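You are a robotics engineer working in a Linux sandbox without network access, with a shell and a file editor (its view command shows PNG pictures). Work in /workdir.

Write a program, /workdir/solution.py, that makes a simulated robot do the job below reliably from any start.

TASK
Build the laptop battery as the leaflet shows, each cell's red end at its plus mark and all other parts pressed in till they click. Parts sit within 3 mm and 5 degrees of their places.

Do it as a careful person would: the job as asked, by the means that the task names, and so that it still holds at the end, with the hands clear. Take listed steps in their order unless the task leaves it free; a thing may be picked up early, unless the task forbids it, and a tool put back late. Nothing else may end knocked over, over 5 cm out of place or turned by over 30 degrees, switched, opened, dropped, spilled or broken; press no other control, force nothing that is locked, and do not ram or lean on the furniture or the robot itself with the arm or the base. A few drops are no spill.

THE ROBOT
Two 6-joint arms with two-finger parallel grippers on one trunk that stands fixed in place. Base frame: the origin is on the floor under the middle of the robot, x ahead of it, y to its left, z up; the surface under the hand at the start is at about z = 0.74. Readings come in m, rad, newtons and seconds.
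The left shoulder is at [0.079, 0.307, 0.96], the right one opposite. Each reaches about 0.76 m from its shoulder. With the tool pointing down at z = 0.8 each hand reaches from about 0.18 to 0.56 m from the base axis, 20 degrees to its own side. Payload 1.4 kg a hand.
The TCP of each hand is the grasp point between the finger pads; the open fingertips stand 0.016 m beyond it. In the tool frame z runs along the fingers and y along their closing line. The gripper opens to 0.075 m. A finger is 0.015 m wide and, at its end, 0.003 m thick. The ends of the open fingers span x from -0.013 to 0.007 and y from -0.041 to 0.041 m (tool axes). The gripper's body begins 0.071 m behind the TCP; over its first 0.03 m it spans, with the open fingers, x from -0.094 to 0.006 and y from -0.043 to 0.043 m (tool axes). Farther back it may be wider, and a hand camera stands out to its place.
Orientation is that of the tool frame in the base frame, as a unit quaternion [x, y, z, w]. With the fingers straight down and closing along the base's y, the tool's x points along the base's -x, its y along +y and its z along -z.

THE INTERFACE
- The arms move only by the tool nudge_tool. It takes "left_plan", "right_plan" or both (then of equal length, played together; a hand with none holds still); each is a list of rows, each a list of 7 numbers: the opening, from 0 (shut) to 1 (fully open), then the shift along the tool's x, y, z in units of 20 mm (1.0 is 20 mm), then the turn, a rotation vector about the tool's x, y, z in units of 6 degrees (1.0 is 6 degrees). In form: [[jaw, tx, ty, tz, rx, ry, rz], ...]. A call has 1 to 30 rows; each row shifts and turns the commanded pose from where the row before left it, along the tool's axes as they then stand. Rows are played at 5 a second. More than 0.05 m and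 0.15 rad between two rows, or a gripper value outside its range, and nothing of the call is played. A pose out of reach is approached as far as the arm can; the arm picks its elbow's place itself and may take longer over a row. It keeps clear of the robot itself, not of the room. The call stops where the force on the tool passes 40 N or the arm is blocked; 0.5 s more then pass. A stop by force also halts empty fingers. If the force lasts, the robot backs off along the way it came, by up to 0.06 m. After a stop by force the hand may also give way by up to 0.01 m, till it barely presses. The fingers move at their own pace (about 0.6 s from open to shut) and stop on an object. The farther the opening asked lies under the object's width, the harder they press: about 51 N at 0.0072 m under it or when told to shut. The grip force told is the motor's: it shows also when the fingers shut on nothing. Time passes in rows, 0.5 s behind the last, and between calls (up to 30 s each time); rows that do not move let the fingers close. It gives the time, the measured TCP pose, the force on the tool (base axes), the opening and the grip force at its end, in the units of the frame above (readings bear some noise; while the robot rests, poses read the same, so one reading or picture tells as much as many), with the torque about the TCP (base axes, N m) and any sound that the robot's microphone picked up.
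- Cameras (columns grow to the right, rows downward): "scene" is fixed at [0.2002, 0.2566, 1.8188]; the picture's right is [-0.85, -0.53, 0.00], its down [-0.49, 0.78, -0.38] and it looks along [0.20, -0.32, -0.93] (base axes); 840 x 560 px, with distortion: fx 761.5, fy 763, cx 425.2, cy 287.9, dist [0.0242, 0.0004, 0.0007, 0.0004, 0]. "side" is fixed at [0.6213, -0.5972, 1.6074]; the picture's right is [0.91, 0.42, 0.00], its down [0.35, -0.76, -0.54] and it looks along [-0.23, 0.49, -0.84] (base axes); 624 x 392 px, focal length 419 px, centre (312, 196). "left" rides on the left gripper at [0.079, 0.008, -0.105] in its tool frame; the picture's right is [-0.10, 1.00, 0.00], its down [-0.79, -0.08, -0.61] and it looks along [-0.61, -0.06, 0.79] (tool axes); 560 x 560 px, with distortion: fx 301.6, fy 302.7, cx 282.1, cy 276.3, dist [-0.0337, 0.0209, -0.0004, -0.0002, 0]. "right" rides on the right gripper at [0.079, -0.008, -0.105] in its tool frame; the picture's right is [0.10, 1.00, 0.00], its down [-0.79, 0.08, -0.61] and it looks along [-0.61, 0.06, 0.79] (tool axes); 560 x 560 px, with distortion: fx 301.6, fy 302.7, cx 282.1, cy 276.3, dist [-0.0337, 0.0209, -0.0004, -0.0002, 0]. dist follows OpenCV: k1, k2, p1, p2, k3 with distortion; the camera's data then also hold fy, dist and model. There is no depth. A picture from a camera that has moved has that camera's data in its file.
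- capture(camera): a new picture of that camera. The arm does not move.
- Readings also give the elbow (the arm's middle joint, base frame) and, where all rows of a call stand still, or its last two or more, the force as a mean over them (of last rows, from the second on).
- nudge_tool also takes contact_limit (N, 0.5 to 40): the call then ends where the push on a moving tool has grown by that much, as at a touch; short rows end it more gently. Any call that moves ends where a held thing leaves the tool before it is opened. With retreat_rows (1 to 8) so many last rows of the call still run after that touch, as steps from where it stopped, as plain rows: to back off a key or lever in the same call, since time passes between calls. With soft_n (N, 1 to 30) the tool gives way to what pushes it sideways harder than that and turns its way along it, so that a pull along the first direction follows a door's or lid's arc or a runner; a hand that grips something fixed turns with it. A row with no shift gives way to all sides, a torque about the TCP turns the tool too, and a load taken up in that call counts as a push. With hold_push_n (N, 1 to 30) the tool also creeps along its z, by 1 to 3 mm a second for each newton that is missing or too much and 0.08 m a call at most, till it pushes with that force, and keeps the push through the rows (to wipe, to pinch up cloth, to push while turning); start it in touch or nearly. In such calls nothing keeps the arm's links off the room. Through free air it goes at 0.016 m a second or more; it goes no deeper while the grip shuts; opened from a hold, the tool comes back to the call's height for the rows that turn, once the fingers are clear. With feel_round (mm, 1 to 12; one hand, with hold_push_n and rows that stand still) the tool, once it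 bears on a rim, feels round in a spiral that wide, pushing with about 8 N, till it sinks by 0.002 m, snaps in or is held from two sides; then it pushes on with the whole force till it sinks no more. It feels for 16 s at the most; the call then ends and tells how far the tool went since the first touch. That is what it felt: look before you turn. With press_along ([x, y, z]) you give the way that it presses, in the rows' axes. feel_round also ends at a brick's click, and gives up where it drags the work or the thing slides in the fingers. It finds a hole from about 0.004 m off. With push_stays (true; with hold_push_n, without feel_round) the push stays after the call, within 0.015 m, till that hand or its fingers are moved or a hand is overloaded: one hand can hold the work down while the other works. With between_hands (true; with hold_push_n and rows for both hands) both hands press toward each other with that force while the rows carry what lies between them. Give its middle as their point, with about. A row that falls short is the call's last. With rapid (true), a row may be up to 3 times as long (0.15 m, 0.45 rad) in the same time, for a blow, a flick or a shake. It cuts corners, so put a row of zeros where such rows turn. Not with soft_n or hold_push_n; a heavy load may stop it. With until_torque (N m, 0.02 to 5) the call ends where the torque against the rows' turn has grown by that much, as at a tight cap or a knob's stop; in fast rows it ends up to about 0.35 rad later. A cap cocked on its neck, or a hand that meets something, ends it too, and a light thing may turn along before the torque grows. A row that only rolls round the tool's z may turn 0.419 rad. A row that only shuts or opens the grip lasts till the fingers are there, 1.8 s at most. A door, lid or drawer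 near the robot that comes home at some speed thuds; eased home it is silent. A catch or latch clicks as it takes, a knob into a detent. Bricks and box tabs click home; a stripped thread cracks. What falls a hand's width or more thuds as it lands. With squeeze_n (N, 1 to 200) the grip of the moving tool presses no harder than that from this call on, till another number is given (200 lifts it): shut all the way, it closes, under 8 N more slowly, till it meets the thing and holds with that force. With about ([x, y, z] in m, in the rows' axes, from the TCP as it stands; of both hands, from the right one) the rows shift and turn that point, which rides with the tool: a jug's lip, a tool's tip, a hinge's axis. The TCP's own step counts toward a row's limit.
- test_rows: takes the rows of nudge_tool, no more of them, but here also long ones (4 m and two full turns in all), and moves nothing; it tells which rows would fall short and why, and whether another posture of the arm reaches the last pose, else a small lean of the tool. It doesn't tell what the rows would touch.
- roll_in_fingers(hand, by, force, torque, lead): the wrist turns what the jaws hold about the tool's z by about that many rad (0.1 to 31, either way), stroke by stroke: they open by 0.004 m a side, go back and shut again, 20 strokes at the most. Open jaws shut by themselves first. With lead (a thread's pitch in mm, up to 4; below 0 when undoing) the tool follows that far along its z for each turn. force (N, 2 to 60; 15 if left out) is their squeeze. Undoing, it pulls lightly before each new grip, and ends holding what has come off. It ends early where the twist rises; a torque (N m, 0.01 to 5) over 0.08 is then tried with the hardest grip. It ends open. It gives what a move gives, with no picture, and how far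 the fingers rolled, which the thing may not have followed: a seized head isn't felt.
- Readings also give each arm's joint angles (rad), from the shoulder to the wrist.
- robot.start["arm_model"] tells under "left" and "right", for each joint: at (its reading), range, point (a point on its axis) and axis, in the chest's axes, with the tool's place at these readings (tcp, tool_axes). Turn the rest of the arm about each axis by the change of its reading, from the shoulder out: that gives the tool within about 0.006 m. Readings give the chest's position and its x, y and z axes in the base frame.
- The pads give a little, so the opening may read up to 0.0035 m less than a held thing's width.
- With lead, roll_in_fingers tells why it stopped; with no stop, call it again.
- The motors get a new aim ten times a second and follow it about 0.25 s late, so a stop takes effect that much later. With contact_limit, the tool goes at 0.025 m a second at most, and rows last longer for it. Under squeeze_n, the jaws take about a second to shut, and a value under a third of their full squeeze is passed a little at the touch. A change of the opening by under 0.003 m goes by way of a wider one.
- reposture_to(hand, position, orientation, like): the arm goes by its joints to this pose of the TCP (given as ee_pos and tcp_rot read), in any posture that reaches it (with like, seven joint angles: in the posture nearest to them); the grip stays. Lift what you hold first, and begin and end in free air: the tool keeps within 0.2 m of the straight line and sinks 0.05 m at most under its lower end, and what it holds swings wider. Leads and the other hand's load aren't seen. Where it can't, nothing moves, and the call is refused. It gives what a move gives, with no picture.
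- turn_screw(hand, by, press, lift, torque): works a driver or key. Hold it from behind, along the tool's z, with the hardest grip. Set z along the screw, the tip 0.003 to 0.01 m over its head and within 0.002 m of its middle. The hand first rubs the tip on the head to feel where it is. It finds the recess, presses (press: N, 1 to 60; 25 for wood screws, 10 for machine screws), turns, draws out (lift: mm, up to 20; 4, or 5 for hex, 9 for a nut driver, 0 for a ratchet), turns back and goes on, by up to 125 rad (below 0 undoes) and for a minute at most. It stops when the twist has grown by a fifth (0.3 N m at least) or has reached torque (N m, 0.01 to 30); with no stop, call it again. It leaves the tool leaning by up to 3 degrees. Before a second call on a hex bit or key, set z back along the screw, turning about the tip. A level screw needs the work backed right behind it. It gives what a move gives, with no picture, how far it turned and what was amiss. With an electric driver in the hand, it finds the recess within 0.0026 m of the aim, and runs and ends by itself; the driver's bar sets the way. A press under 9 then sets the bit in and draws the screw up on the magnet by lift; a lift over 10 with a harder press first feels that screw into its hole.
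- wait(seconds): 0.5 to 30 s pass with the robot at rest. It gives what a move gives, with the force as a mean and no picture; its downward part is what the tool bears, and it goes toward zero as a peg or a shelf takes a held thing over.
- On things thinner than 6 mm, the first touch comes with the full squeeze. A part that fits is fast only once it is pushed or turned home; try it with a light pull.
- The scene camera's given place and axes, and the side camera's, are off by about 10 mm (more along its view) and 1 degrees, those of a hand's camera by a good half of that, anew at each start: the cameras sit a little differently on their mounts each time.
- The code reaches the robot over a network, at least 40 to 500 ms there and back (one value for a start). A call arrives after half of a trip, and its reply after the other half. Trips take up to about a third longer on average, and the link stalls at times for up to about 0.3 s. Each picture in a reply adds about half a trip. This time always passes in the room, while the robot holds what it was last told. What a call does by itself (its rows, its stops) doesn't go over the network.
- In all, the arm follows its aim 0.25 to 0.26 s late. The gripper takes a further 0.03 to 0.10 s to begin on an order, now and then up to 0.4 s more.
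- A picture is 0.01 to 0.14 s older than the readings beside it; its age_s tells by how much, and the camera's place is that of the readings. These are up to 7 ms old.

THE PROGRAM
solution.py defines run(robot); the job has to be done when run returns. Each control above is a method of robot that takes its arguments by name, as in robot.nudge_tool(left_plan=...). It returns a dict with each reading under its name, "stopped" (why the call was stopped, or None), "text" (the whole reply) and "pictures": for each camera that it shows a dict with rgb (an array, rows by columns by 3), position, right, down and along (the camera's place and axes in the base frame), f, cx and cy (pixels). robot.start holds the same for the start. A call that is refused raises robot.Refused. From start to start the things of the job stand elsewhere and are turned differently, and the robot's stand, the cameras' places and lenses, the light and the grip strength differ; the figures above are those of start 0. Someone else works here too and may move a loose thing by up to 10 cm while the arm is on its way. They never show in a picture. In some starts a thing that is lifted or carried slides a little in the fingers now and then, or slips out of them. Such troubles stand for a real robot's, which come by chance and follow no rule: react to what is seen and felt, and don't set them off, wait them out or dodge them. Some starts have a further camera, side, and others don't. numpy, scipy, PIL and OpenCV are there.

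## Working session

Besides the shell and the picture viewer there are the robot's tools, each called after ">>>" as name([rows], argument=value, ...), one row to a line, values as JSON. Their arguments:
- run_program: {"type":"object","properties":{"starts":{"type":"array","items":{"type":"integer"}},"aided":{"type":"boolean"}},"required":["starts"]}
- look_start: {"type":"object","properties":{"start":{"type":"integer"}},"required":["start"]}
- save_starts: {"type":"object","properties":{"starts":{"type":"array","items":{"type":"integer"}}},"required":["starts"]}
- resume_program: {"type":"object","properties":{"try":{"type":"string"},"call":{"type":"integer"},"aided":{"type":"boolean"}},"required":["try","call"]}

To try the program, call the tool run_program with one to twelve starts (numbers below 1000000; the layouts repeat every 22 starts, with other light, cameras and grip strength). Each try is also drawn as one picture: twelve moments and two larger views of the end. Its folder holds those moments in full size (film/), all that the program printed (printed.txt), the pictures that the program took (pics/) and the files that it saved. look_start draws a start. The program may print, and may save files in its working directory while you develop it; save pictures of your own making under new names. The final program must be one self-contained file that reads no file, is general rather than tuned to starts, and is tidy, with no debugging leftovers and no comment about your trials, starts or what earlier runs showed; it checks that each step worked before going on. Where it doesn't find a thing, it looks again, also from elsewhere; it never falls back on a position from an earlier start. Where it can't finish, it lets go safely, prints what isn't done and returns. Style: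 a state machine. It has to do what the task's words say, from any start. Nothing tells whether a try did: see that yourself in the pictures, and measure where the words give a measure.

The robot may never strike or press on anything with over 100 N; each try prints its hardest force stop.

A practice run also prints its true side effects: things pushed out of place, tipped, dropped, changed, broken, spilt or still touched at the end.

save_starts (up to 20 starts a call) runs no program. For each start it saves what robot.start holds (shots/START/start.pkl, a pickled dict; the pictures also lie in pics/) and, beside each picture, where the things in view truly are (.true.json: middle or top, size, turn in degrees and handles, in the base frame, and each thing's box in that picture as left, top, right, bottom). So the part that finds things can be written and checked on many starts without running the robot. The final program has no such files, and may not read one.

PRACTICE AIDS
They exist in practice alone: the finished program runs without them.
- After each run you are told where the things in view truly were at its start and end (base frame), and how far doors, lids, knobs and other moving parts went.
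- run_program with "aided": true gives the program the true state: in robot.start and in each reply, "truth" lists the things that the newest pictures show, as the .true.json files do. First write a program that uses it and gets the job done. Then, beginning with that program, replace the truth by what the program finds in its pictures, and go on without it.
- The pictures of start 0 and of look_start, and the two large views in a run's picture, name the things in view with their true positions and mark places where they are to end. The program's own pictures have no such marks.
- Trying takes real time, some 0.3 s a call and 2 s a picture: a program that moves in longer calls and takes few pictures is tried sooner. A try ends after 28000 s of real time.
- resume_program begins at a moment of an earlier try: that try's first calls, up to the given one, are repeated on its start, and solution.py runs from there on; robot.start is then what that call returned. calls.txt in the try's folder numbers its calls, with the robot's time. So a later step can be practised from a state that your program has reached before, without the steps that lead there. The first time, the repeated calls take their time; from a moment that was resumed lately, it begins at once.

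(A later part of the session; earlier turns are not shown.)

```bash
cd /workdir; cat src/e_parts.py src/f_see.py
```

```text
# ---------------------------------------------------------------- the kit

def tray_solids():
    """The tray. Origin: between the cell rows on its floor; x toward the channel, plus marks toward -y."""
    solids = [("tray", -22.75, 32.8, -135, 135, -3.65, -0.05),
              ("rim", -22.75, -20.5, -112.1, 112.1, 0, 8.15), ("rim", 30.5, 32.8, -112.1, 112.1, 0, 8.15),
              ("rim", 20.5, 22.6, -109.85, 109.85, 0, 8.15)]
    for y in (-71, 0, 71):
        solids += [("rim", -1.36, 1.36, y - 32.3, y + 32.3, 0, 8.05)]
        for x in (-11, 11):
            solids += [("plus", x - 6.25, x + 6.25, y - 22.4, y - 18.8, -0.05, 0),
                       ("plus", x - 1.8, x + 1.8, y - 26.85, y - 14.35, -0.05, 0),
                       ("minus", x - 1.8, x + 1.8, y + 15.55, y + 25.65, -0.05, 0)]
    return solids + [("rim", -20.5, 30.5, s * 109.85, s * 112.1, 0, 8.15) for s in (-1, 1)]


def jig_solids():
    """The jig, in the frame of a tray that lies midway between its stops."""
    solids = [("jig", -33.55, 43.55, -145.9, 145.9, -4.0, -3.65),
              ("jig", -29.3, -25.2, -60.8, 60.8, -3.65, 0.6), ("jig", 35.2, 39.3, -60.8, 60.8, -3.65, 0.6)]
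    return solids + [("jig", -7.5, 17.5, s * 137.25, s * 141.7, -3.65, 0.6) for s in (-1, 1)]


def block_shape(size, colour, marks=None):
    """A block about its middle, less its rounded edges; marks: colour, count, pitch, length, width on top, height."""
    x, y, z = (np.array(size) - 0.7) / 2
    solids = [(colour, -x, x, -y, y, -z, z)]
    if marks:
        ink, count, pitch, length, width, height = marks
        for at in (np.arange(count) - (count - 1) / 2) * pitch:
            solids += [(ink, at - length / 2, at + length / 2, -y - 0.2, y + 0.2, -height / 2, height / 2)]
            if width:
                solids += [(ink, at - length / 2, at + length / 2, -width / 2, width / 2, z + 0.1, z + 0.2)]
    return Shape(solids, spacing=1.0)


def cell_shape():
    """A cell about its middle, its red end toward +x."""
    return Shape([("green", -32.2, 23.6, -9, 9, -9, 9), ("red", 23.6, 32.2, -9.1, 9.1, -9.1, 9.1)], round_=True)


def lid_shape():
    """The lid about the middle of its height; its windows lie on the side of +y."""
    top, skirt = 7.25, -4.4
    solids = [("lid", -112.2, 112.2, -27.8, 27.8, skirt, top), ("label", -54.8, 54.8, -20.8, 9.3, top, top + 0.05),
              ("hole", -12.5, 24.7, 17.7, 24.2, top, top + 0.05), ("hole", 40.0, 63.4, 18.7, 23.2, top, top + 0.05)]
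    for s in (-1, 1):
        solids += [("lid", s * 112.2, s * 114.3, -9.8, 9.8, -top, -0.3)]
        solids += [("lid", s * 69.4, s * 89.3, u * 27.8, u * 29.8, -top, -0.3) for u in (-1, 1)]
    return Shape(solids, spacing=2.0)


class Kind:
    """A sort of part. Its frame: origin in the middle, x along its length, z up when it is fitted.

    In mm: lift is how far over its underside the fingertips grip it, rim how far over its seat it may catch,
    drop how far over its seat it is let go, and slack how far the fingers then open."""

    def __init__(self, name, size, shape, lift=9.5, rim=8.15, drop=1.5, slack=5.0):
        self.name, self.size, self.directed = name, np.array(size) * MM, isinstance(shape, Shape)
        self.shape = shape if self.directed else block_shape(size, *shape)
        self.lift, self.rim, self.drop, self.slack = lift * MM, rim * MM, drop * MM, slack * MM


class Seat:
    """A part's place in the tray (mm, degrees), the ways in which it may go in, and what each costs."""

    def __init__(self, kind, x, y, yaw, floor=0.0):
        self.kind, self.pose = kind, pose(rot_z(yaw * DEGREE), np.array([x, y, floor]) * MM + UP * kind.size[2] / 2)
        flip, roll = choices((0, 180)[:2 - kind.directed], (0, -7, 7, -14, 14) if kind is CELL else (0, -3, 3))
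        self.ways = self.pose @ pose(Rotation.from_euler("ZX", np.c_[flip, roll], degrees=True).as_matrix())
        self.costs = abs(roll) * (0.6 if kind is CELL else 5.0)
        if kind is CELL:
            self.ways[:, 0, 3] -= 1.2 * MM


TRAY, JIG = Shape(tray_solids(), spacing=2.0), Shape(jig_solids(), spacing=2.0)
TRAY_IN_JIG = Shape(tray_solids() + jig_solids(), spacing=2.0)
PLATE = Kind("contact plate", (40, 5, 18), ("orange", ("steel", 1, 0, 33.5, 0, 9)), slack=6)
BOARD = Kind("protection board", (80, 7, 16), ("board", ("chip", 4, 17.25, 10.8, 4.8, 5.6)))
CONNECTOR = Kind("connector block", (38, 7, 18), ("white", ("gold", 8, 4.4, 1.3, 4.5, 6)))
GAUGE = Kind("charge gauge", (26, 7, 17), ("blue", ("lamp", 5, 4.6, 2.2, 4.9, 6)))
SENSOR = Kind("heat sensor", (16, 7, 17), ("yellow", ("chip", 1, 0, 4.8, 4.8, 5.6)))
CELL = Kind("cell", (65, 18, 18), cell_shape(), lift=6, rim=17, drop=7, slack=3)
LID = Kind("lid", (224.4, 55.6, 14.5), lid_shape(), lift=3, rim=3, drop=0, slack=9)
TAB = Kind("locking tab", (30, 14, 16), ("red",), rim=4.5, drop=0, slack=3)
PAD = Kind("grey pad", (20, 11.2, 8), ("grey",), lift=3, rim=3.5, drop=0, slack=6)

LEAFLET = ([Seat(PLATE, 0, y, 0) for y in (-106.5, -35.5, 35.5, 106.5)]
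           + [Seat(kind, 26.5, y, 90) for kind, y in ((BOARD, 63.7), (CONNECTOR, -5.95), (GAUGE, -51.6), (SENSOR, -89.4))]
           + [Seat(CELL, x, y, -90) for y in (-71, 0, 71) for x in (11, -11)]
           + [Seat(LID, 5, 0, -90, floor=6.7)]
           + [Seat(TAB, 5, y, 0) for y in (-125, 125)]
           + [Seat(PAD, -0.75, y, 90, floor=21.3) for y in (-91.2, 91.2)])


# ---------------------------------------------------------------- finding things

TABLE_Z = 0.74
TRAY_FLOOR = 9.4 * MM
AREA = (0.10, 0.86, -0.62, 0.62)


def area_grid(cell):
    xs, ys = np.arange(AREA[0], AREA[1], cell), np.arange(AREA[2], AREA[3], cell)
    return np.stack(np.meshgrid(xs, ys, indexing="ij"), -1)


def from_above(view, grid, z, image=None):
    """The picture laid on the level z, and where it shows that level."""
    C = apply(inv(view.T), np.concatenate([grid, np.full(grid.shape[:-1] + (1,), z)], -1))
    uv = view.pixels(C).astype(np.float32)
    ok = (C[..., 2] > 0.03) & (abs(C[..., :2]).max(-1) < 1.1 * C[..., 2]) & view.clear(uv)
    return cv2.remap(view.tone if image is None else image, uv[..., 0], uv[..., 1], cv2.INTER_LINEAR), ok


def find_tray(view, tilt):
    """The tray's likeliest pose in a picture whose camera may be tilted by some degrees; the share of edges that match."""
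    cell, z = 2.5 * MM, TABLE_Z + TRAY_FLOOR
    grid = area_grid(cell)
    top, ok = from_above(view, grid, z, cv2.GaussianBlur(view.tone, (0, 0), 0.8))
    top[~ok] = np.sqrt(COLOURS["mat"])
    span = np.arange(-62, 63) * cell
    eye = np.array([0.0, 0.0, 5.0])
    spots = np.stack(np.meshgrid(span, span, [0.0], indexing="ij"), -1).reshape(-1, 3)
    depth, solid, _ = TRAY_IN_JIG.cast(eye, spots - eye)
    drawn = np.sqrt(np.where(np.isfinite(depth)[:, None], TRAY_IN_JIG.colours[solid], COLOURS["mat"])).astype(np.float32)
    drawn = cv2.GaussianBlur(drawn.reshape(125, 125, 3), (0, 0), 0.8)
    inner = (abs(spots - (0.005, 0, 0)) <= (0.046, 0.154, 1)).all(1).reshape(125, 125).astype(np.float32)

    def contrast(image):
        return image - cv2.GaussianBlur(image, (0, 0), 5)

    top, drawn = contrast(top), contrast(drawn) * inner[..., None]
    energy, scored = (top ** 2).sum(2), []
    for degrees in range(0, 180, 4):
        turn = cv2.getRotationMatrix2D((62, 62), degrees, 1)
        pattern, window = cv2.warpAffine(drawn, turn, (125, 125)), cv2.warpAffine(inner, turn, (125, 125))
        score = cv2.matchTemplate(top, pattern, cv2.TM_CCORR) / np.sqrt(cv2.matchTemplate(energy, window, cv2.TM_CCORR) + 500)
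        i, j = np.unravel_index(score.argmax(), score.shape)
        scored.append((score[i, j], degrees, grid[i + 62, j + 62]))
    peaks, fits = [], []
    for _, degrees, at in sorted(scored, key=lambda s: -s[0]):
        if len(peaks) < 3 and all(np.linalg.norm(at - other) > 0.03 for other in peaks):
            peaks.append(at)
            for flip in (0, math.pi):
                R = rot_z(math.radians(degrees) + flip)
                T = pose(R, np.r_[at, z] + (R[:, 0] * -0.01 if flip else 0))
                for reaches in ([8, 6], [6, 3, 2]):
                    T = fit_motion(view, [(TRAY_IN_JIG, T)], [], T, doubt(8, 8, 8, tilt, tilt, 3), reaches)[0] @ T
                fits.append((fit_motion(view, [(TRAY_IN_JIG, T)], [], T, doubt(1, 1, 1, 0.2, 0.2, 0.2), [2])[1], T))
    share, T = max(fits, key=lambda f: f[0])
    return T, share


def colour_balance(view, jig):
    """The factors that bring the mat round the jig to its usual colour."""
    x, y = choices(np.arange(-0.065, 0.08, 0.005), np.arange(-0.17, 0.171, 0.005))
    ring = np.c_[x, y, 0 * x - TRAY_FLOOR][abs(x - 0.005) > 0.05]
    uv = view.project(apply(jig, ring))
    u, v = np.round(uv[view.clear(uv)]).astype(int).T
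    return COLOURS["mat"] / (np.median(view.tone[v, u], 0) ** 2 - 4) if len(u) > 30 else np.full(3, np.nan)


def likeness(tone, colour, leeway=0.2):
    """How well tones go with a colour in light that may be stronger or weaker, from 0 to 1."""
    ratio = np.log((tone * tone + 10) / (np.asarray(colour, np.float32) + 14))
    bright = ratio.mean(-1)
    return np.exp(-0.5 * (((ratio - bright[..., None]) ** 2).sum(-1) / leeway ** 2 + (bright / 0.35) ** 2))


def plain_ground(view):
    """The pixels that show the mat or the bare table beside it."""
    if view.plain is None:
        soft = cv2.GaussianBlur(view.tone, (0, 0), 1.3)
        slope = np.linalg.norm(np.dstack([cv2.Sobel(soft, -1, 1, 0), cv2.Sobel(soft, -1, 0, 1)]), axis=2) / 8
        smooth = cv2.erode(np.uint8((slope < 0.2) & ~view.hidden), np.ones((3, 3), np.uint8))
        _, label, stats, _ = cv2.connectedComponentsWithStats(smooth, connectivity=4)
        mat = likeness(soft, COLOURS["mat"], 0.1) > 0.25
        beside = cv2.dilate(cv2.erode(np.uint8(mat), np.ones((7, 7), np.uint8)), np.ones((25, 25), np.uint8)) > 0
        ground = np.zeros(label.shape, np.uint8)
        for k in np.nonzero(stats[1:, cv2.CC_STAT_AREA] > 400)[0] + 1:
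            patch = label == k
            colour = np.median(view.tone[patch], 0) ** 2
            pale, warm = colour.min() > 0.65 * colour.max() and colour.mean() > 130, colour[0] > 1.08 * colour[2]
            if mat[patch].mean() > 0.5 or pale and ((beside & patch).sum() > 60 or warm) and patch.sum() > 1000:
                ground[patch] = 1
        view.plain = cv2.dilate(ground, np.ones((7, 7), np.uint8))
    return view.plain


def vantage_worth(view, P):
    """How steeply and from how near a view looks at points."""
    ray = view.T[:3, 3] - P
    return ray[..., 2] ** 6 / (ray * ray).sum(-1) ** 4


def mosaic(views, images, grid, z):
    """Grey images of the views, laid together on the level z."""
    total, weights, P = 0, 1e-6, np.dstack([grid, np.full(grid.shape[:2], z)])
    for view, image in zip(views, images):
        top, ok = from_above(view, grid, z, image)
        weight = ok * vantage_worth(view, P)
        total, weights = total + top * weight, weights + weight
    return (total / weights).astype(np.float32)


def agreement(view, shape, T, others=()):
    """How well a shape at T explains the colours inside its outline, and how sharp that outline is on all sides."""
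    uv = view.project(apply(T, shape.corners))
    low, high = uv.min(0) - 6, uv.max(0) + 6
    step = max(1.0, (high - low).max() / 120)
    uv = np.stack(np.meshgrid(*[np.arange(a, b, step) for a, b in zip(low, high)]), -1).astype(np.float32)
    sights = view.sights(uv.reshape(-1, 2))
    depth, face, colour = (a.reshape(uv.shape[:2] + a.shape[1:]) for a in cast(view, [(shape, T)], sights))
    clear = view.clear(uv) & (depth <= cast(view, list(others), sights)[0].reshape(depth.shape))
    body = cv2.GaussianBlur(np.float32(face >= 0), (0, 0), 1.2)
    shown, rim = clear & (face >= 0), clear & (abs(body - 0.5) < 0.2)
    if min(shown.sum(), rim.sum()) < 10:
        return 0.0

    def tones(at):
        return cv2.remap(view.tone, *at.astype(np.float32).T[:, :, None], cv2.INTER_LINEAR)[:, 0]

    outward = -unit(np.stack(np.gradient(body)[::-1], -1)[rim] + 1e-9)
    profile = np.array([tones(uv[rim] + k * outward) for k in range(-3, 4)])
    drawn = np.where((face >= 0)[..., None], np.sqrt(colour + 4), np.median(profile[-1], 0)).astype(np.float32)
    drawn, seen = cv2.GaussianBlur(drawn, (0, 0), 0.9 / step)[shown], tones(uv[shown])
    miss = seen - drawn * np.clip((seen * drawn).sum() / (drawn ** 2).sum(), 0.85, 1.15)
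    miss = np.linalg.norm(miss - 0.5 * miss.mean(1, keepdims=True), axis=1).mean()
    sharp = np.minimum(np.linalg.norm(profile[3:] - profile[:-3], axis=2).max(0) / 1.2, 1)
    along = unit(np.diff(view.project(apply(T, [(-MM, 0, 0), (MM, 0, 0)])), axis=0)[0])
    sector = np.round(np.angle((outward @ [1, 1j]) / complex(*along)) / (math.pi / 2)) % 4
    closed = sorted(np.median(sharp[sector == k]) if (sector == k).sum() > 2 else 0.7 for k in range(4))
    return float(np.mean(closed[:2]) * closed[0] ** 0.3 * math.exp(-0.5 * (miss / 1.4) ** 2))


def likely_spots(shape, rest, views, count, allowed):
    """Poses on the table at which something of the shape's size and colour stands out."""
    length, width, height = abs(rest) @ shape.size
    cell = max(2 * MM, width / 12)
    grid, images = area_grid(cell), []
    for view in views:
        image, tone = np.zeros(view.tone.shape[:2], np.float32), view.tone[plain_ground(view) == 0]
        like = np.maximum(*(likeness(tone, shape.colours[0] * shade) for shade in (1, SIDE_SHADE)))
        image[plain_ground(view) == 0] = like * (1 - likeness(tone, COLOURS["mat"], 0.07))
        images.append(image)
    top = mosaic(views, images, grid, TABLE_Z + 0.7 * height)
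    span = np.arange(-round(0.6 * length / cell) - 8, round(0.6 * length / cell) + 9) * cell
    yaws, scores = np.arange(0, 180, 180 / max(8, length / 0.004)) * DEGREE, []
    for yaw in yaws:
        local = np.stack(np.meshgrid(span, span, indexing="ij"), -1) @ rot_z(yaw)[:2, :2]
        beyond = abs(local) - (length / 2, max(width / 2, 5 * MM))
        masks = [np.clip(0.5 - beyond.max(2) / cell, 0, 1)]
        masks += [(abs(beyond[..., k] - 10 * MM) < 4 * MM) & (beyond[..., 1 - k] < MM) & (s * local[..., k] > 0)
                  for k in (0, 1) for s in (-1, 1)]
        inside, *sides = (cv2.filter2D(top, -1, mask / mask.sum()) for mask in masks)
        scores.append(inside - 0.6 * np.max(sides, 0) - 0.6 * np.mean(sides, 0))
    scores, spots = np.array(scores).reshape(len(yaws), -1), []
    places = grid.reshape(-1, 2)
    best = scores.max(0) * allowed(places)
    while len(spots) < count and best.max() > 0.05:
        k = best.argmax()
        R = rot_z(yaws[scores[:, k].argmax()])
        spots.append(pose(R @ rest, (*places[k], TABLE_Z + height / 2)))
        best[(abs((places - places[k]) @ R[:2, :2]) < (0.7 * length, 0.6 * width + 6 * MM)).all(1)] = 0
    return spots


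def match_part(view, kind, T, reach, turns):
    """The pose within reach of T, turned by one of some angles, whose drawing is most like the picture."""
    middle = view.project(T[:3, 3])
    pixel = gap(view.T, T)[0] / view.focal[0]
    step = max(1.0, kind.size[0] / 50 / pixel)
    half, slack = int(0.6 * np.linalg.norm(kind.size) / pixel / step) + 2, int(reach / pixel / step) + 1
    span = np.arange(-half - slack, half + slack + 1) * step
    uv = (middle + np.stack(np.meshgrid(span, span), -1)).astype(np.float32)
    seen, ground = (cv2.remap(image, uv[..., 0], uv[..., 1], cv2.INTER_LINEAR) for image in (view.tone, view.ground))
    clear = np.float32(view.clear(uv))
    standing = clear * np.minimum(((seen - ground) ** 2).sum(2), 16)
    layers = clear[..., None] * np.dstack([(seen * seen).sum(2), -2 * seen, clear])
    sights, best = view.sights(uv[slack:-slack, slack:-slack].reshape(-1, 2)), (-np.inf, T)
    for turn in turns:
        U = pose(rot_z(turn * DEGREE) @ T[:3, :3], T[:3, 3])
        _, face, colour = cast(view, [(kind.shape, U)], sights)
        body = np.float32(face >= 0).reshape(2 * half + 1, -1)
        drawn = cv2.GaussianBlur(np.float32(np.sqrt(colour + 4)).reshape(*body.shape, 3) * body[..., None], (3, 3), 0.8)
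        drawn *= (body / (cv2.GaussianBlur(body, (3, 3), 0.8) + 1e-6))[..., None]
        pattern = np.dstack([body, drawn, (drawn * drawn).sum(2)])
        miss = sum(cv2.matchTemplate(layers[..., k], pattern[..., k], cv2.TM_CCORR) for k in range(5))
        score = (cv2.matchTemplate(standing, body, cv2.TM_CCORR) - 0.5 * miss) / max(body.sum(), 1)
        row, column = np.unravel_index(score.argmax(), score.shape)
        if score.max() > best[0]:
            best = score.max(), pose(U[:3, :3], view.on_plane(uv[half + row, half + column], T[2, 3]))
    return best[1]


def fit_part(view, kind, T, others=()):
    """How sure it is that a picture shows a part near T, and its pose."""
    M, share, _ = fit_motion(view, [(kind.shape, T)], list(others), pose(None, T[:3, 3]), doubt(3, 3, 1, 1, 1, 6), [6, 3, 2])
    return share * agreement(view, kind.shape, M @ T, others), M @ T


def best_views(views, shape, T):
    """The views that show a shape at T well, the best first."""
    showing = [(vantage_worth(view, T[:3, 3]) * view.clear(view.project(apply(T, shape.points[::4]))).mean() ** 6, view)
               for view in views]
    return [view for worth, view in sorted(showing, key=lambda s: -s[0]) if worth > 0.15]


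def find_parts(kind, views, count, allowed, rest=np.eye(3)):
    """Where parts of a kind seem to lie, each with how sure that is, the surest first."""
    turns = np.arange(0, 180, 15) if kind.size[0] < 0.035 else np.array([-6, 0, 6])
    turns, rough, found = np.r_[turns, turns + 180] if kind.directed else turns, [], []
    for T in likely_spots(kind.shape, rest, views, count + int(0.5 / kind.size[0]), allowed):
        for view in best_views(views, kind.shape, T)[:1]:
            rough.append((*fit_part(view, kind, match_part(view, kind, T, 8 * MM, turns)), view))
    for sure, T, first in sorted(rough, key=lambda fit: -fit[0])[:count + 4]:
        if allowed(T[:2, 3]) and all(gap(T, other)[0] > 12 * MM for _, other in found):
            more = [fit_part(view, kind, match_part(view, kind, T, 5 * MM, [0]))[0]
                    for view in best_views(views, kind.shape, T)[:4] if view is not first]
            found.append((np.mean([sure] + more), pose(rot_z(yaw_of(T @ pose(rest.T))) @ rest, T[:3, 3])))
    return sorted(found, key=lambda f: -f[0])
```

```bash
cd /workdir; cat src/f_table.py src/g_cal.py src/h_arm.py
```

```text
class Table:
    """Maps of what stays put: the mat, the low racks on it, and how high other things may stand."""

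    CELL, RACK = 4 * MM, 4 * MM

    def __init__(self, views, jig):
        self.grid = area_grid(self.CELL)
        self.in_jig = apply(inv(jig), np.dstack([self.grid, 0 * self.grid[..., 0]]))[..., :2]
        colours = [likeness(cv2.blur(view.tone, (3, 3)), COLOURS["mat"], 0.1) for view in views]
        bare = self.opened(mosaic(views, colours, self.grid, TABLE_Z) > 0.25, 0.03)
        label = cv2.connectedComponents(np.uint8(self.grown(bare, 0.05)))[1]
        extent = self.in_jig[bare & (label == np.bincount(label[bare]).argmax())]
        self.mat = ((self.in_jig >= extent.min(0)) & (self.in_jig <= extent.max(0))).all(2)
        self.jig = (abs(self.in_jig - (0.005, 0)) < (0.041, 0.148)).all(2)
        self.grounds = []
        for view in views:
            pixels = np.stack(np.meshgrid(np.arange(2, view.width, 4), np.arange(2, view.height, 4)), -1)
            floor = apply(inv(jig), view.on_plane(pixels, TABLE_Z))[..., 0] < extent[:, 0].min() - 0.015
            self.grounds.append(plain_ground(view) | cv2.resize(np.uint8(floor), (view.width, view.height)))
        self.bulky = self.jig | self.grown(self.opened(self.blocked(views, 0.0), 0.04), 0.004)
        pale = [np.float32((colour < 0.25) & (view.tone.min(2) > 9.5)) for view, colour in zip(views, colours)]
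        pale = mosaic(views, pale, self.grid, TABLE_Z) > 0.5
        self.racks = self.opened(~self.grown(~self.grown(pale & self.mat & ~self.jig, 0.012), 0.012), 0.036)
        self.heights = self.near_heights = None

    def disc(self, radius):
        return cv2.getStructuringElement(cv2.MORPH_ELLIPSE, (2 * round(radius / self.CELL) + 1,) * 2)

    def grown(self, image, radius):
        return cv2.dilate(np.float32(image), self.disc(radius)).astype(image.dtype)

    def opened(self, mask, width):
        return cv2.morphologyEx(np.uint8(mask), cv2.MORPH_OPEN, self.disc(width / 2)) > 0

    def at(self, image, P):
        index = np.round((np.asarray(P)[..., :2] - self.grid[0, 0]) / self.CELL).astype(int)
        return image[np.clip(index[..., 0], 0, image.shape[0] - 1), np.clip(index[..., 1], 0, image.shape[1] - 1)]

    def blocked(self, views, height):
        """Where no view sees through to plain ground at that height."""
        free, seen = False, False
        for view, ground in zip(views, self.grounds):
            top, ok = from_above(view, self.grid, TABLE_Z + height, ground)
            free, seen = free | ok & (top > 0), seen | ok
        return seen & ~free

    def carve(self, views, bodies):
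        """Work out the heights of all things but these bodies."""
        for view, ground in zip(views, self.grounds):
            for shape, T in bodies:
                corners = apply(T, shape.corners + np.sign(shape.corners - shape.corners.mean(0)) * 5 * MM)
                if (apply(inv(view.T), corners)[:, 2] > 0.05).all():
                    cv2.fillConvexPoly(ground, cv2.convexHull(np.int32(view.project(corners))), 1)
        solid, self.heights = self.opened(self.blocked(views, 0.0) & ~self.mat, 0.01), np.zeros(self.mat.shape)
        self.racks &= ~self.opened(self.blocked(views, 0.0), 0.036)
        for height in np.arange(0.005, 0.16, 0.01):
            solid &= self.blocked(views, height)
            self.heights[solid] = height + 0.005
        self.heights, self.near_heights = self.grown(self.heights, 0.006), self.grown(self.heights, 0.018)
        self.grounds = None

    def resting(self, kind, T):
        """T, at the height at which a part lies there."""
        along = apply(T, np.linspace(-0.4, 0.4, 5)[:, None] * [kind.size[0], 0, 0])
        raised = self.RACK * min(1.0, self.at(self.racks, along).mean() / 0.7)
        return pose(T[:3, :3], (*T[:2, 3], TABLE_Z + raised + abs(T[2, :3]) @ kind.size / 2))


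# ---------------------------------------------------------------- what the readings do not tell

class Estimate:
    """One Kalman filter for all that the hand cameras measure: both arms' faults and where things lie."""

    def __init__(self):
        self.x, self.P = np.zeros(0), np.zeros((0, 0))

    def add(self, deviations):
        old = len(self.x)
        self.x = np.r_[self.x, np.zeros(len(deviations))]
        self.P = np.pad(self.P, (0, len(deviations))) + np.diag(np.r_[np.zeros(old), deviations] ** 2)
        return slice(old, len(self.x))

    def share(self, spans, covariance):
        """Let several groups of values be off by one and the same amount."""
        for a in spans:
            for b in spans:
                self.P[a.start:a.start + 6, b.start:b.start + 6] += covariance

    def fade(self, span, keep, deviations):
        """Keep that share of some values, and let them vary by the deviations anew."""
        self.x[span] *= keep
        self.P[span] *= keep
        self.P[:, span] *= keep
        self.P[span, span] += np.diag(np.asarray(deviations) ** 2)

    def expect(self, arm, mark, noise):
        """How the mark's pose in the tool's frame changes with the values, and its covariance."""
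        arm.calibration.arrive(arm.q)
        H = np.zeros((6, len(self.x)))
        H[:, arm.calibration.span] = -arm.calibration.slope(arm.q, arm.side)
        H[:, mark.span] = carry(inv(arm.pose) @ pose(None, mark.pose[:3, 3]))[:, [0, 1, 5]]
        return H, H @ self.P @ H.T + Calibration.NOISE + noise

    def take(self, arm, mark, seen, information, noise=0):
        """Take in that the mark is seen at this pose in the tool's frame."""
        start = self.x.copy()
        for _ in range(3):
            H, S = self.expect(arm, mark, noise)
            miss = untwist(seen @ inv(mark.pose) @ arm.pose) + H @ (self.x - start)
            self.x = start + self.P @ H.T @ np.linalg.solve(S, miss)
        self.P = self.P - self.P @ H.T @ information @ np.linalg.solve(np.eye(6) + S @ information, H @ self.P)
        self.P = (self.P + self.P.T) / 2

    def observe(self, arm, view, mark, shapes, others, noise, least):
        """Fit shapes (posed in the mark's frame) to a hand's picture; take the result in if enough edges match."""
        tool, body, S = arm.pose, mark.pose, self.expect(arm, mark, noise)[1]
        view.T = tool @ arm.mount
        to_body = carry(inv(body) @ tool)
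        pixels = view.focal[0] * math.sqrt(np.trace((to_body @ S @ to_body.T)[:2, :2])) / gap(view.T, body)[0]
        reaches = [r for r in (24, 12, 6) if r < 6 * pixels + 3] + [3, 2]
        M, share, information = fit_motion(view, [(s, body @ T) for s, T in shapes], others, tool, S, reaches)
        if share >= least:
            self.take(arm, mark, inv(tool) @ M @ body, information, noise)
            view.T = arm.pose @ arm.mount
        return share


class Mark:
    """A thing that lies flat, in the filter: its shift and turn on its support."""

    def __init__(self, estimate):
        self.estimate, self.span, self.start = estimate, estimate.add(np.zeros(3)), np.eye(4)

    @property
    def pose(self):
        x, y, turn = self.estimate.x[self.span]
        return pose(rot_z(turn) @ self.start[:3, :3], self.start[:3, 3] + (x, y, 0))

    def put(self, T, shift, turn):
        self.start = T.copy()
        self.estimate.fade(self.span, 0.0, (shift, shift, turn))

    def loosen(self, shift, turn):
        self.estimate.fade(self.span, 1.0, (shift, shift, turn))


class Calibration:
    """Where the tool truly is at given joint readings.

    The rows of its values: the arm's stand, the tool's seat, and for each joint an offset, the sag under weight,
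    the backlash, a scale error, and a remainder that holds only near the present posture."""

    PRIOR = np.array([[3, 3, 3, 4, 4, 5], [1.5, 1.5, 1.5, 8, 8, 8], [15, 25, 25, 35, 35, 35],
                      [0.1, 2, 3, 15, 20, 1], [2, 2, 2, 2, 2, 2], [8, 8, 8, 8, 8, 8], [1, 1, 1.2, 2, 2, 2]]) * 1e-3
    MASSES = ((1, 1.2), (2, 1.0), (3, 0.45), (5, 0.9))
    NOISE = doubt(0.25, 0.25, 0.25, 0.1, 0.1, 0.1)

    def __init__(self, kinematics, estimate):
        self.kin = k = kinematics
        self.estimate, self.span = estimate, estimate.add(self.PRIOR.ravel())
        self.x[4] = -0.001
        self.centres = [(k.points[1] + k.points[2]) / 2, (k.points[2] + k.points[3]) / 2, k.points[4],
                        apply(k.tool, (-0.04, 0, -0.11))]
        self.usual_load = self.load(k.at)
        self.last = k.at

    @property
    def x(self):
        return self.estimate.x[self.span].reshape(7, 6)

    def load(self, q):
        """The torque of the arm's weight on each joint."""
        frames = np.array(self.kin.frames(q))
        axes = np.einsum("jab,jb->ja", frames[:, :3, :3], self.kin.axes)
        points = np.einsum("jab,jb->ja", frames[:, :3, :3], self.kin.points) + frames[:, :3, 3]
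        torque = np.zeros(6)
        for (link, mass), centre in zip(self.MASSES, self.centres):
            lever = apply(frames[link], centre) - points
            torque[:link + 1] += 9.81 * mass * (lever[:, 0] * axes[:, 1] - lever[:, 1] * axes[:, 0])[:link + 1]
        return torque

    def nearness(self, q):
        return math.exp(-np.linalg.norm(q - self.last) / 0.6)

    def factors(self, q, side):
        return np.array([np.ones(6), self.load(q) - self.usual_load, side, q - self.kin.at, np.full(6, self.nearness(q))])

    def true_pose(self, q, side):
        x = self.x
        return twist(x[0]) @ self.kin.forward(q + (x[2:] * self.factors(q, side)).sum(0)) @ twist(x[1])

    def as_read(self, T):
        """True poses, less the faults of the arm's stand and the tool's seat."""
        return inv(twist(self.x[0])) @ T @ inv(twist(self.x[1]))

    def readings(self, T, side):
        """The joint readings at which the tool truly is at T."""
        true = self.kin.inverse(self.as_read(T))
        q = true - self.x[2]
        for _ in range(2):
            q = true - (self.x[2:] * self.factors(q, side)).sum(0)
        return q

    def slope(self, q, side):
        """How the tool's pose (in its own axes) changes with each fault."""
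        factors = self.factors(q, side)
        true = q + (self.x[2:] * factors).sum(0)
        T = self.kin.forward(true)
        J = np.kron(np.eye(2), T[:3, :3].T) @ self.kin.jacobian(true)
        return np.hstack([carry(inv(T)), np.eye(6)] + [J * f for f in factors])

    def arrive(self, q):
        """Let the local remainder fade with the way travelled."""
        keep = self.nearness(q)
        self.estimate.fade(slice(self.span.stop - 6, self.span.stop), keep, math.sqrt(1 - keep ** 2) * self.PRIOR[6])
        self.last = q


class Friction:
    """How far the joints rest from their aims: a Kalman filter.

    For each joint an offset and a friction, both with a part that goes with the load; and a shift of the
    whole aim that wanders with the way commanded."""

    GUESS = np.array([[0, -1, -1.5, -0.5, 0, 0], [0, -0.1, 0, 0, 0, 0], [3.8, 6, 5.8, 6.3, 4.8, 5], [0, 1.05, 0.5, 0, 0, 0]]) * 1e-3
    PRIOR = np.array([[1, 2, 2, 1.5, 1, 1], [0, 0.3, 0.3, 1, 1, 0], [1, 2, 2, 1.5, 1, 1], [0, 0.3, 0.3, 1, 1, 0]]) * 1e-3
    SCATTER = np.array([1.0, 2.8, 2.0, 1.4, 2.0, 2.2]) * 1e-3
    WANDER, RANGE = 1.3 * MM, 25 * MM

    def __init__(self, calibration):
        self.kin, self.load = calibration.kin, calibration.load
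        self.x = np.r_[self.GUESS.ravel(), np.zeros(3)]
        self.P = np.diag(np.r_[self.PRIOR.ravel(), [self.WANDER] * 3] ** 2)

    def slope(self, q, way):
        load = self.load(q)
        return np.hstack([np.diag(f) for f in (np.ones(6), load, way, way * abs(load))]
                         + [-np.linalg.inv(self.kin.jacobian(q))[:, :3]])

    def lead(self, q, way):
        return self.slope(q, way) @ self.x

    def travel(self, distance):
        keep = np.r_[np.ones(24), [math.exp(-distance / self.RANGE)] * 3]
        self.x *= keep
        self.P = self.P * np.outer(keep, keep) + np.diag(1 - keep ** 2) * self.WANDER ** 2

    def learn(self, q, aim, way):
        """Take in where the joints came to rest; way is 0 for those that were not drawn along."""
        k = way != 0
        H = self.slope(q, way)[k]
        S = H @ self.P @ H.T + np.diag(self.SCATTER[k] ** 2)
        miss = (aim - q)[k] - H @ self.x
        if k.any() and miss @ np.linalg.solve(S, miss) < 30:
            gain = self.P @ H.T @ np.linalg.inv(S)
            self.x += gain @ miss
            self.P -= gain @ S @ gain.T


# ---------------------------------------------------------------- the arms

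class Jolt(Exception):
    """A move was stopped by the robot, or could not be made."""


class Arm:
    """One arm. Its poses are true poses of the tool; calibration and friction turn them into rows."""

    STIFFNESS = np.array([80.0, 80.0, 80.0, 12.0, 12.0, 12.0])

    def __init__(self, robot, hand, estimate):
        start = robot.start
        self.robot, self.hand = robot, hand
        self.kin = Kinematics(start["arm_model"][hand], pose(np.array(start["chest axes"]).T, start["chest position"]))
        self.calibration = Calibration(self.kin, estimate)
        self.friction = Friction(self.calibration)
        self.told_mount = inv(self.kin.tool) @ View(start["pictures"][hand]).told
        self.mount, self.balance = self.told_mount, np.ones(3)
        self.q, self.side, self.way = self.kin.at.copy(), np.zeros(6), np.zeros(6)
        self.command = self.kin.tool.copy()
        self.jaw, self.opening = 1.0, start[hand + "_opening"]
        self.force, self.sounds = np.zeros(3), []

    @property
    def pose(self):
        return self.calibration.true_pose(self.q, self.side)

    def room(self, T):
        """How far (rad) the joints are from their limits at each of a stack of poses."""
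        q = self.kin.solve(self.calibration.as_read(T))
        return np.minimum(self.kin.room(q - self.calibration.x[2]), q[..., 2] - self.kin.low[2] + 0.05)

    def within_reach(self, T):
        """T, drawn toward the arm's base as far as it must be."""
        inward = unit((self.kin.base - T[:3, 3]) * [1, 1, 0])
        poses = shifted(T, np.arange(0, 0.12, 0.005)[:, None] * inward)
        return poses[np.minimum(self.room(poses), 0.05).argmax()]

    def _take(self, q):
        self.side = np.clip(self.side + (q - self.q) / 0.003, -1, 1)
        self.q = q

    def _read(self, reply):
        """Take in a reply; place, orientation and joint angles together give finer angles than each alone."""
        q = np.array(reply[self.hand + "_joint angles"])[Kinematics.JOINTS]
        T = self.kin.forward(q)
        turn = Rotation.from_quat(reply[self.hand + "_tcp_rot"]).as_matrix() @ T[:3, :3].T
        weights = 1 / np.array([0.04 * MM] * 3 + [0.0007] * 3)
        J = self.kin.jacobian(q) * weights[:, None]
        miss = np.r_[reply[self.hand + "_ee_pos"] - T[:3, 3], rotvec(turn)] * weights
        self._take(q + np.linalg.solve(J.T @ J + np.eye(6) / 0.0004 ** 2, J.T @ miss))
        self.opening, self.force = reply[self.hand + "_opening"], np.array(reply[self.hand + "_force"])
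        self.sounds += [reply["heard"]] if reply.get("heard") else []

    def look(self):
        view = View(self.robot.capture(camera=self.hand)["pictures"][self.hand], self.balance)
        self._take(self.kin.inverse(view.told @ inv(self.told_mount)))
        view.T, view.hidden = self.pose @ self.mount, gripper_mask(view, self.mount, self.opening)
        return view

    def _rows_to(self, aim):
        start, goal, rows = self.command, self.kin.forward(aim), []
        distance, angle = gap(start, goal)
        count = max(1, math.ceil(max(distance / 0.045, angle / 0.14)))
        for k in range(count):
            T = blend(start, goal, (k + 1) / count)
            T[:3, 3] = np.round(T[:3, 3], 4)
            step = untwist(inv(self.command) @ T)
            rows.append([self.jaw] + (step[:3] / 0.02).tolist() + (step[3:] / (6 * DEGREE)).tolist())
            self.command = T
        self.friction.travel(distance)
        return rows

    def _send(self, rows):
        for first in range(0, len(rows), 30):
            reply = self.robot.nudge_tool(**{self.hand + "_plan": rows[first:first + 30]})
            self._read(reply)
            if reply["stopped"]:
                self.let_be()
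                raise Jolt(reply["stopped"])

    def let_be(self):
        """Set the command to where the tool is."""
        T = self.kin.forward(self.q)
        T[:3, 3] = np.round(T[:3, 3], 4)
        self._read(self.robot.reposture_to(hand=self.hand, position=T[:3, 3].tolist(),
                                           orientation=Rotation.from_matrix(T[:3, :3]).as_quat().tolist()))
        self.command, self.way = T, np.zeros(6)

    def play(self, goals, pushes=None):
        """Pass through these joint readings, leading each joint by its friction; pushes are forces to exert there."""
        start, at, rows = self.q, self.q, []
        drawn, turned = np.zeros(6), self.q
        for k, q in enumerate(goals):
            moves = abs(q - at) > 0.0007
            turned = np.where(moves & (np.sign(q - at) != drawn), at, turned)
            drawn, at = np.where(moves, np.sign(q - at), drawn), np.where(moves, q, at)
            self.way = np.where(drawn != 0, drawn, 0.6 * self.way)
            aim = q + self.friction.lead(q, self.way)
            if pushes is not None:
                aim += self.kin.jacobian(q)[:3].T @ pushes[k] / self.STIFFNESS
            rows += self._rows_to(np.clip(aim, self.kin.low + 0.01, self.kin.high - 0.01))
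        self._send(rows + [[self.jaw] + [0.0] * 6] * (1 + (abs(goals[-1] - start).max() > 0.15)))
        if pushes is None:
            self.friction.learn(self.q, self.kin.inverse(self.command), drawn * ((self.q - turned) * drawn > 0.002))

    def joints(self, poses):
        """The joint readings along a way of true poses."""
        if self.room(np.array(poses)).min() < -0.04:
            raise Jolt("out of reach")
        q, side, out = self.q, self.side, []
        for T in poses:
            side = np.clip(side + (self.calibration.readings(T, side) - q) / 0.003, -1, 1)
            q = self.calibration.readings(T, side)
            out.append(q)
        return out

    def line(self, T, step=0.008, push=None):
        """A straight move that eases out; with push, it ends exerting that force and may meet things."""
        start = self.pose
        distance, angle = gap(start, T)
        count = math.ceil(max(distance / step, angle / 0.08)) + 1
        shares = [min(1.0, (k + 1) / max(count - 0.6, 1)) for k in range(count)]
        pushes = None if push is None else [np.zeros(3)] * (count - 1) + [np.asarray(push, float)]
        self.play(self.joints([blend(start, T, s) for s in shares]), pushes)

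    def swing(self, T, step=0.035):
        """A move by the joints that eases in and out."""
        goal = self.joints([T])[0]
        distance, angle = gap(self.pose, T)
        count = math.ceil(max(distance / step, angle / 0.12, abs(goal - self.q).max() / 0.12)) + 2
        speeds = np.minimum(np.minimum(np.arange(1, count + 1) / 2, np.arange(count, 0, -1) ** 2 / 6), 1)
        self.play([self.q + s * (goal - self.q) for s in np.cumsum(speeds) / speeds.sum()])

    def settle(self, T, allowed, point=(0.0, 0.0, TIP), tries=4):
        """Bring a point of the tool to its place at T, within the allowed shifts and turns (base axes).

        The wrist alone is finer than the whole arm, so it is used where it will do."""
        for attempt in range(tries + 1):
            now = self.pose
            miss = np.r_[apply(T, point) - apply(now, point), rotvec(T[:3, :3] @ now[:3, :3].T)] / allowed
            if abs(miss).max() < 1 or attempt == tries:
                return abs(miss).max() < 1
            J = carry(pose(None, now[:3, 3] - apply(now, point))) @ self.kin.jacobian(self.q) / allowed[:, None]
            step = np.r_[np.zeros(3), np.linalg.lstsq(J[:, 3:], miss, rcond=None)[0]]
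            if abs(miss - J @ step).max() > 0.9:
                step = np.linalg.solve(J, miss)
            self.play([self.q + step])

    def set_opening(self, opening):
        self.jaw = float(np.clip(opening / FULL_OPENING, 0, 1))
        self._send([[self.jaw] + [0.0] * 6] * 2)
```

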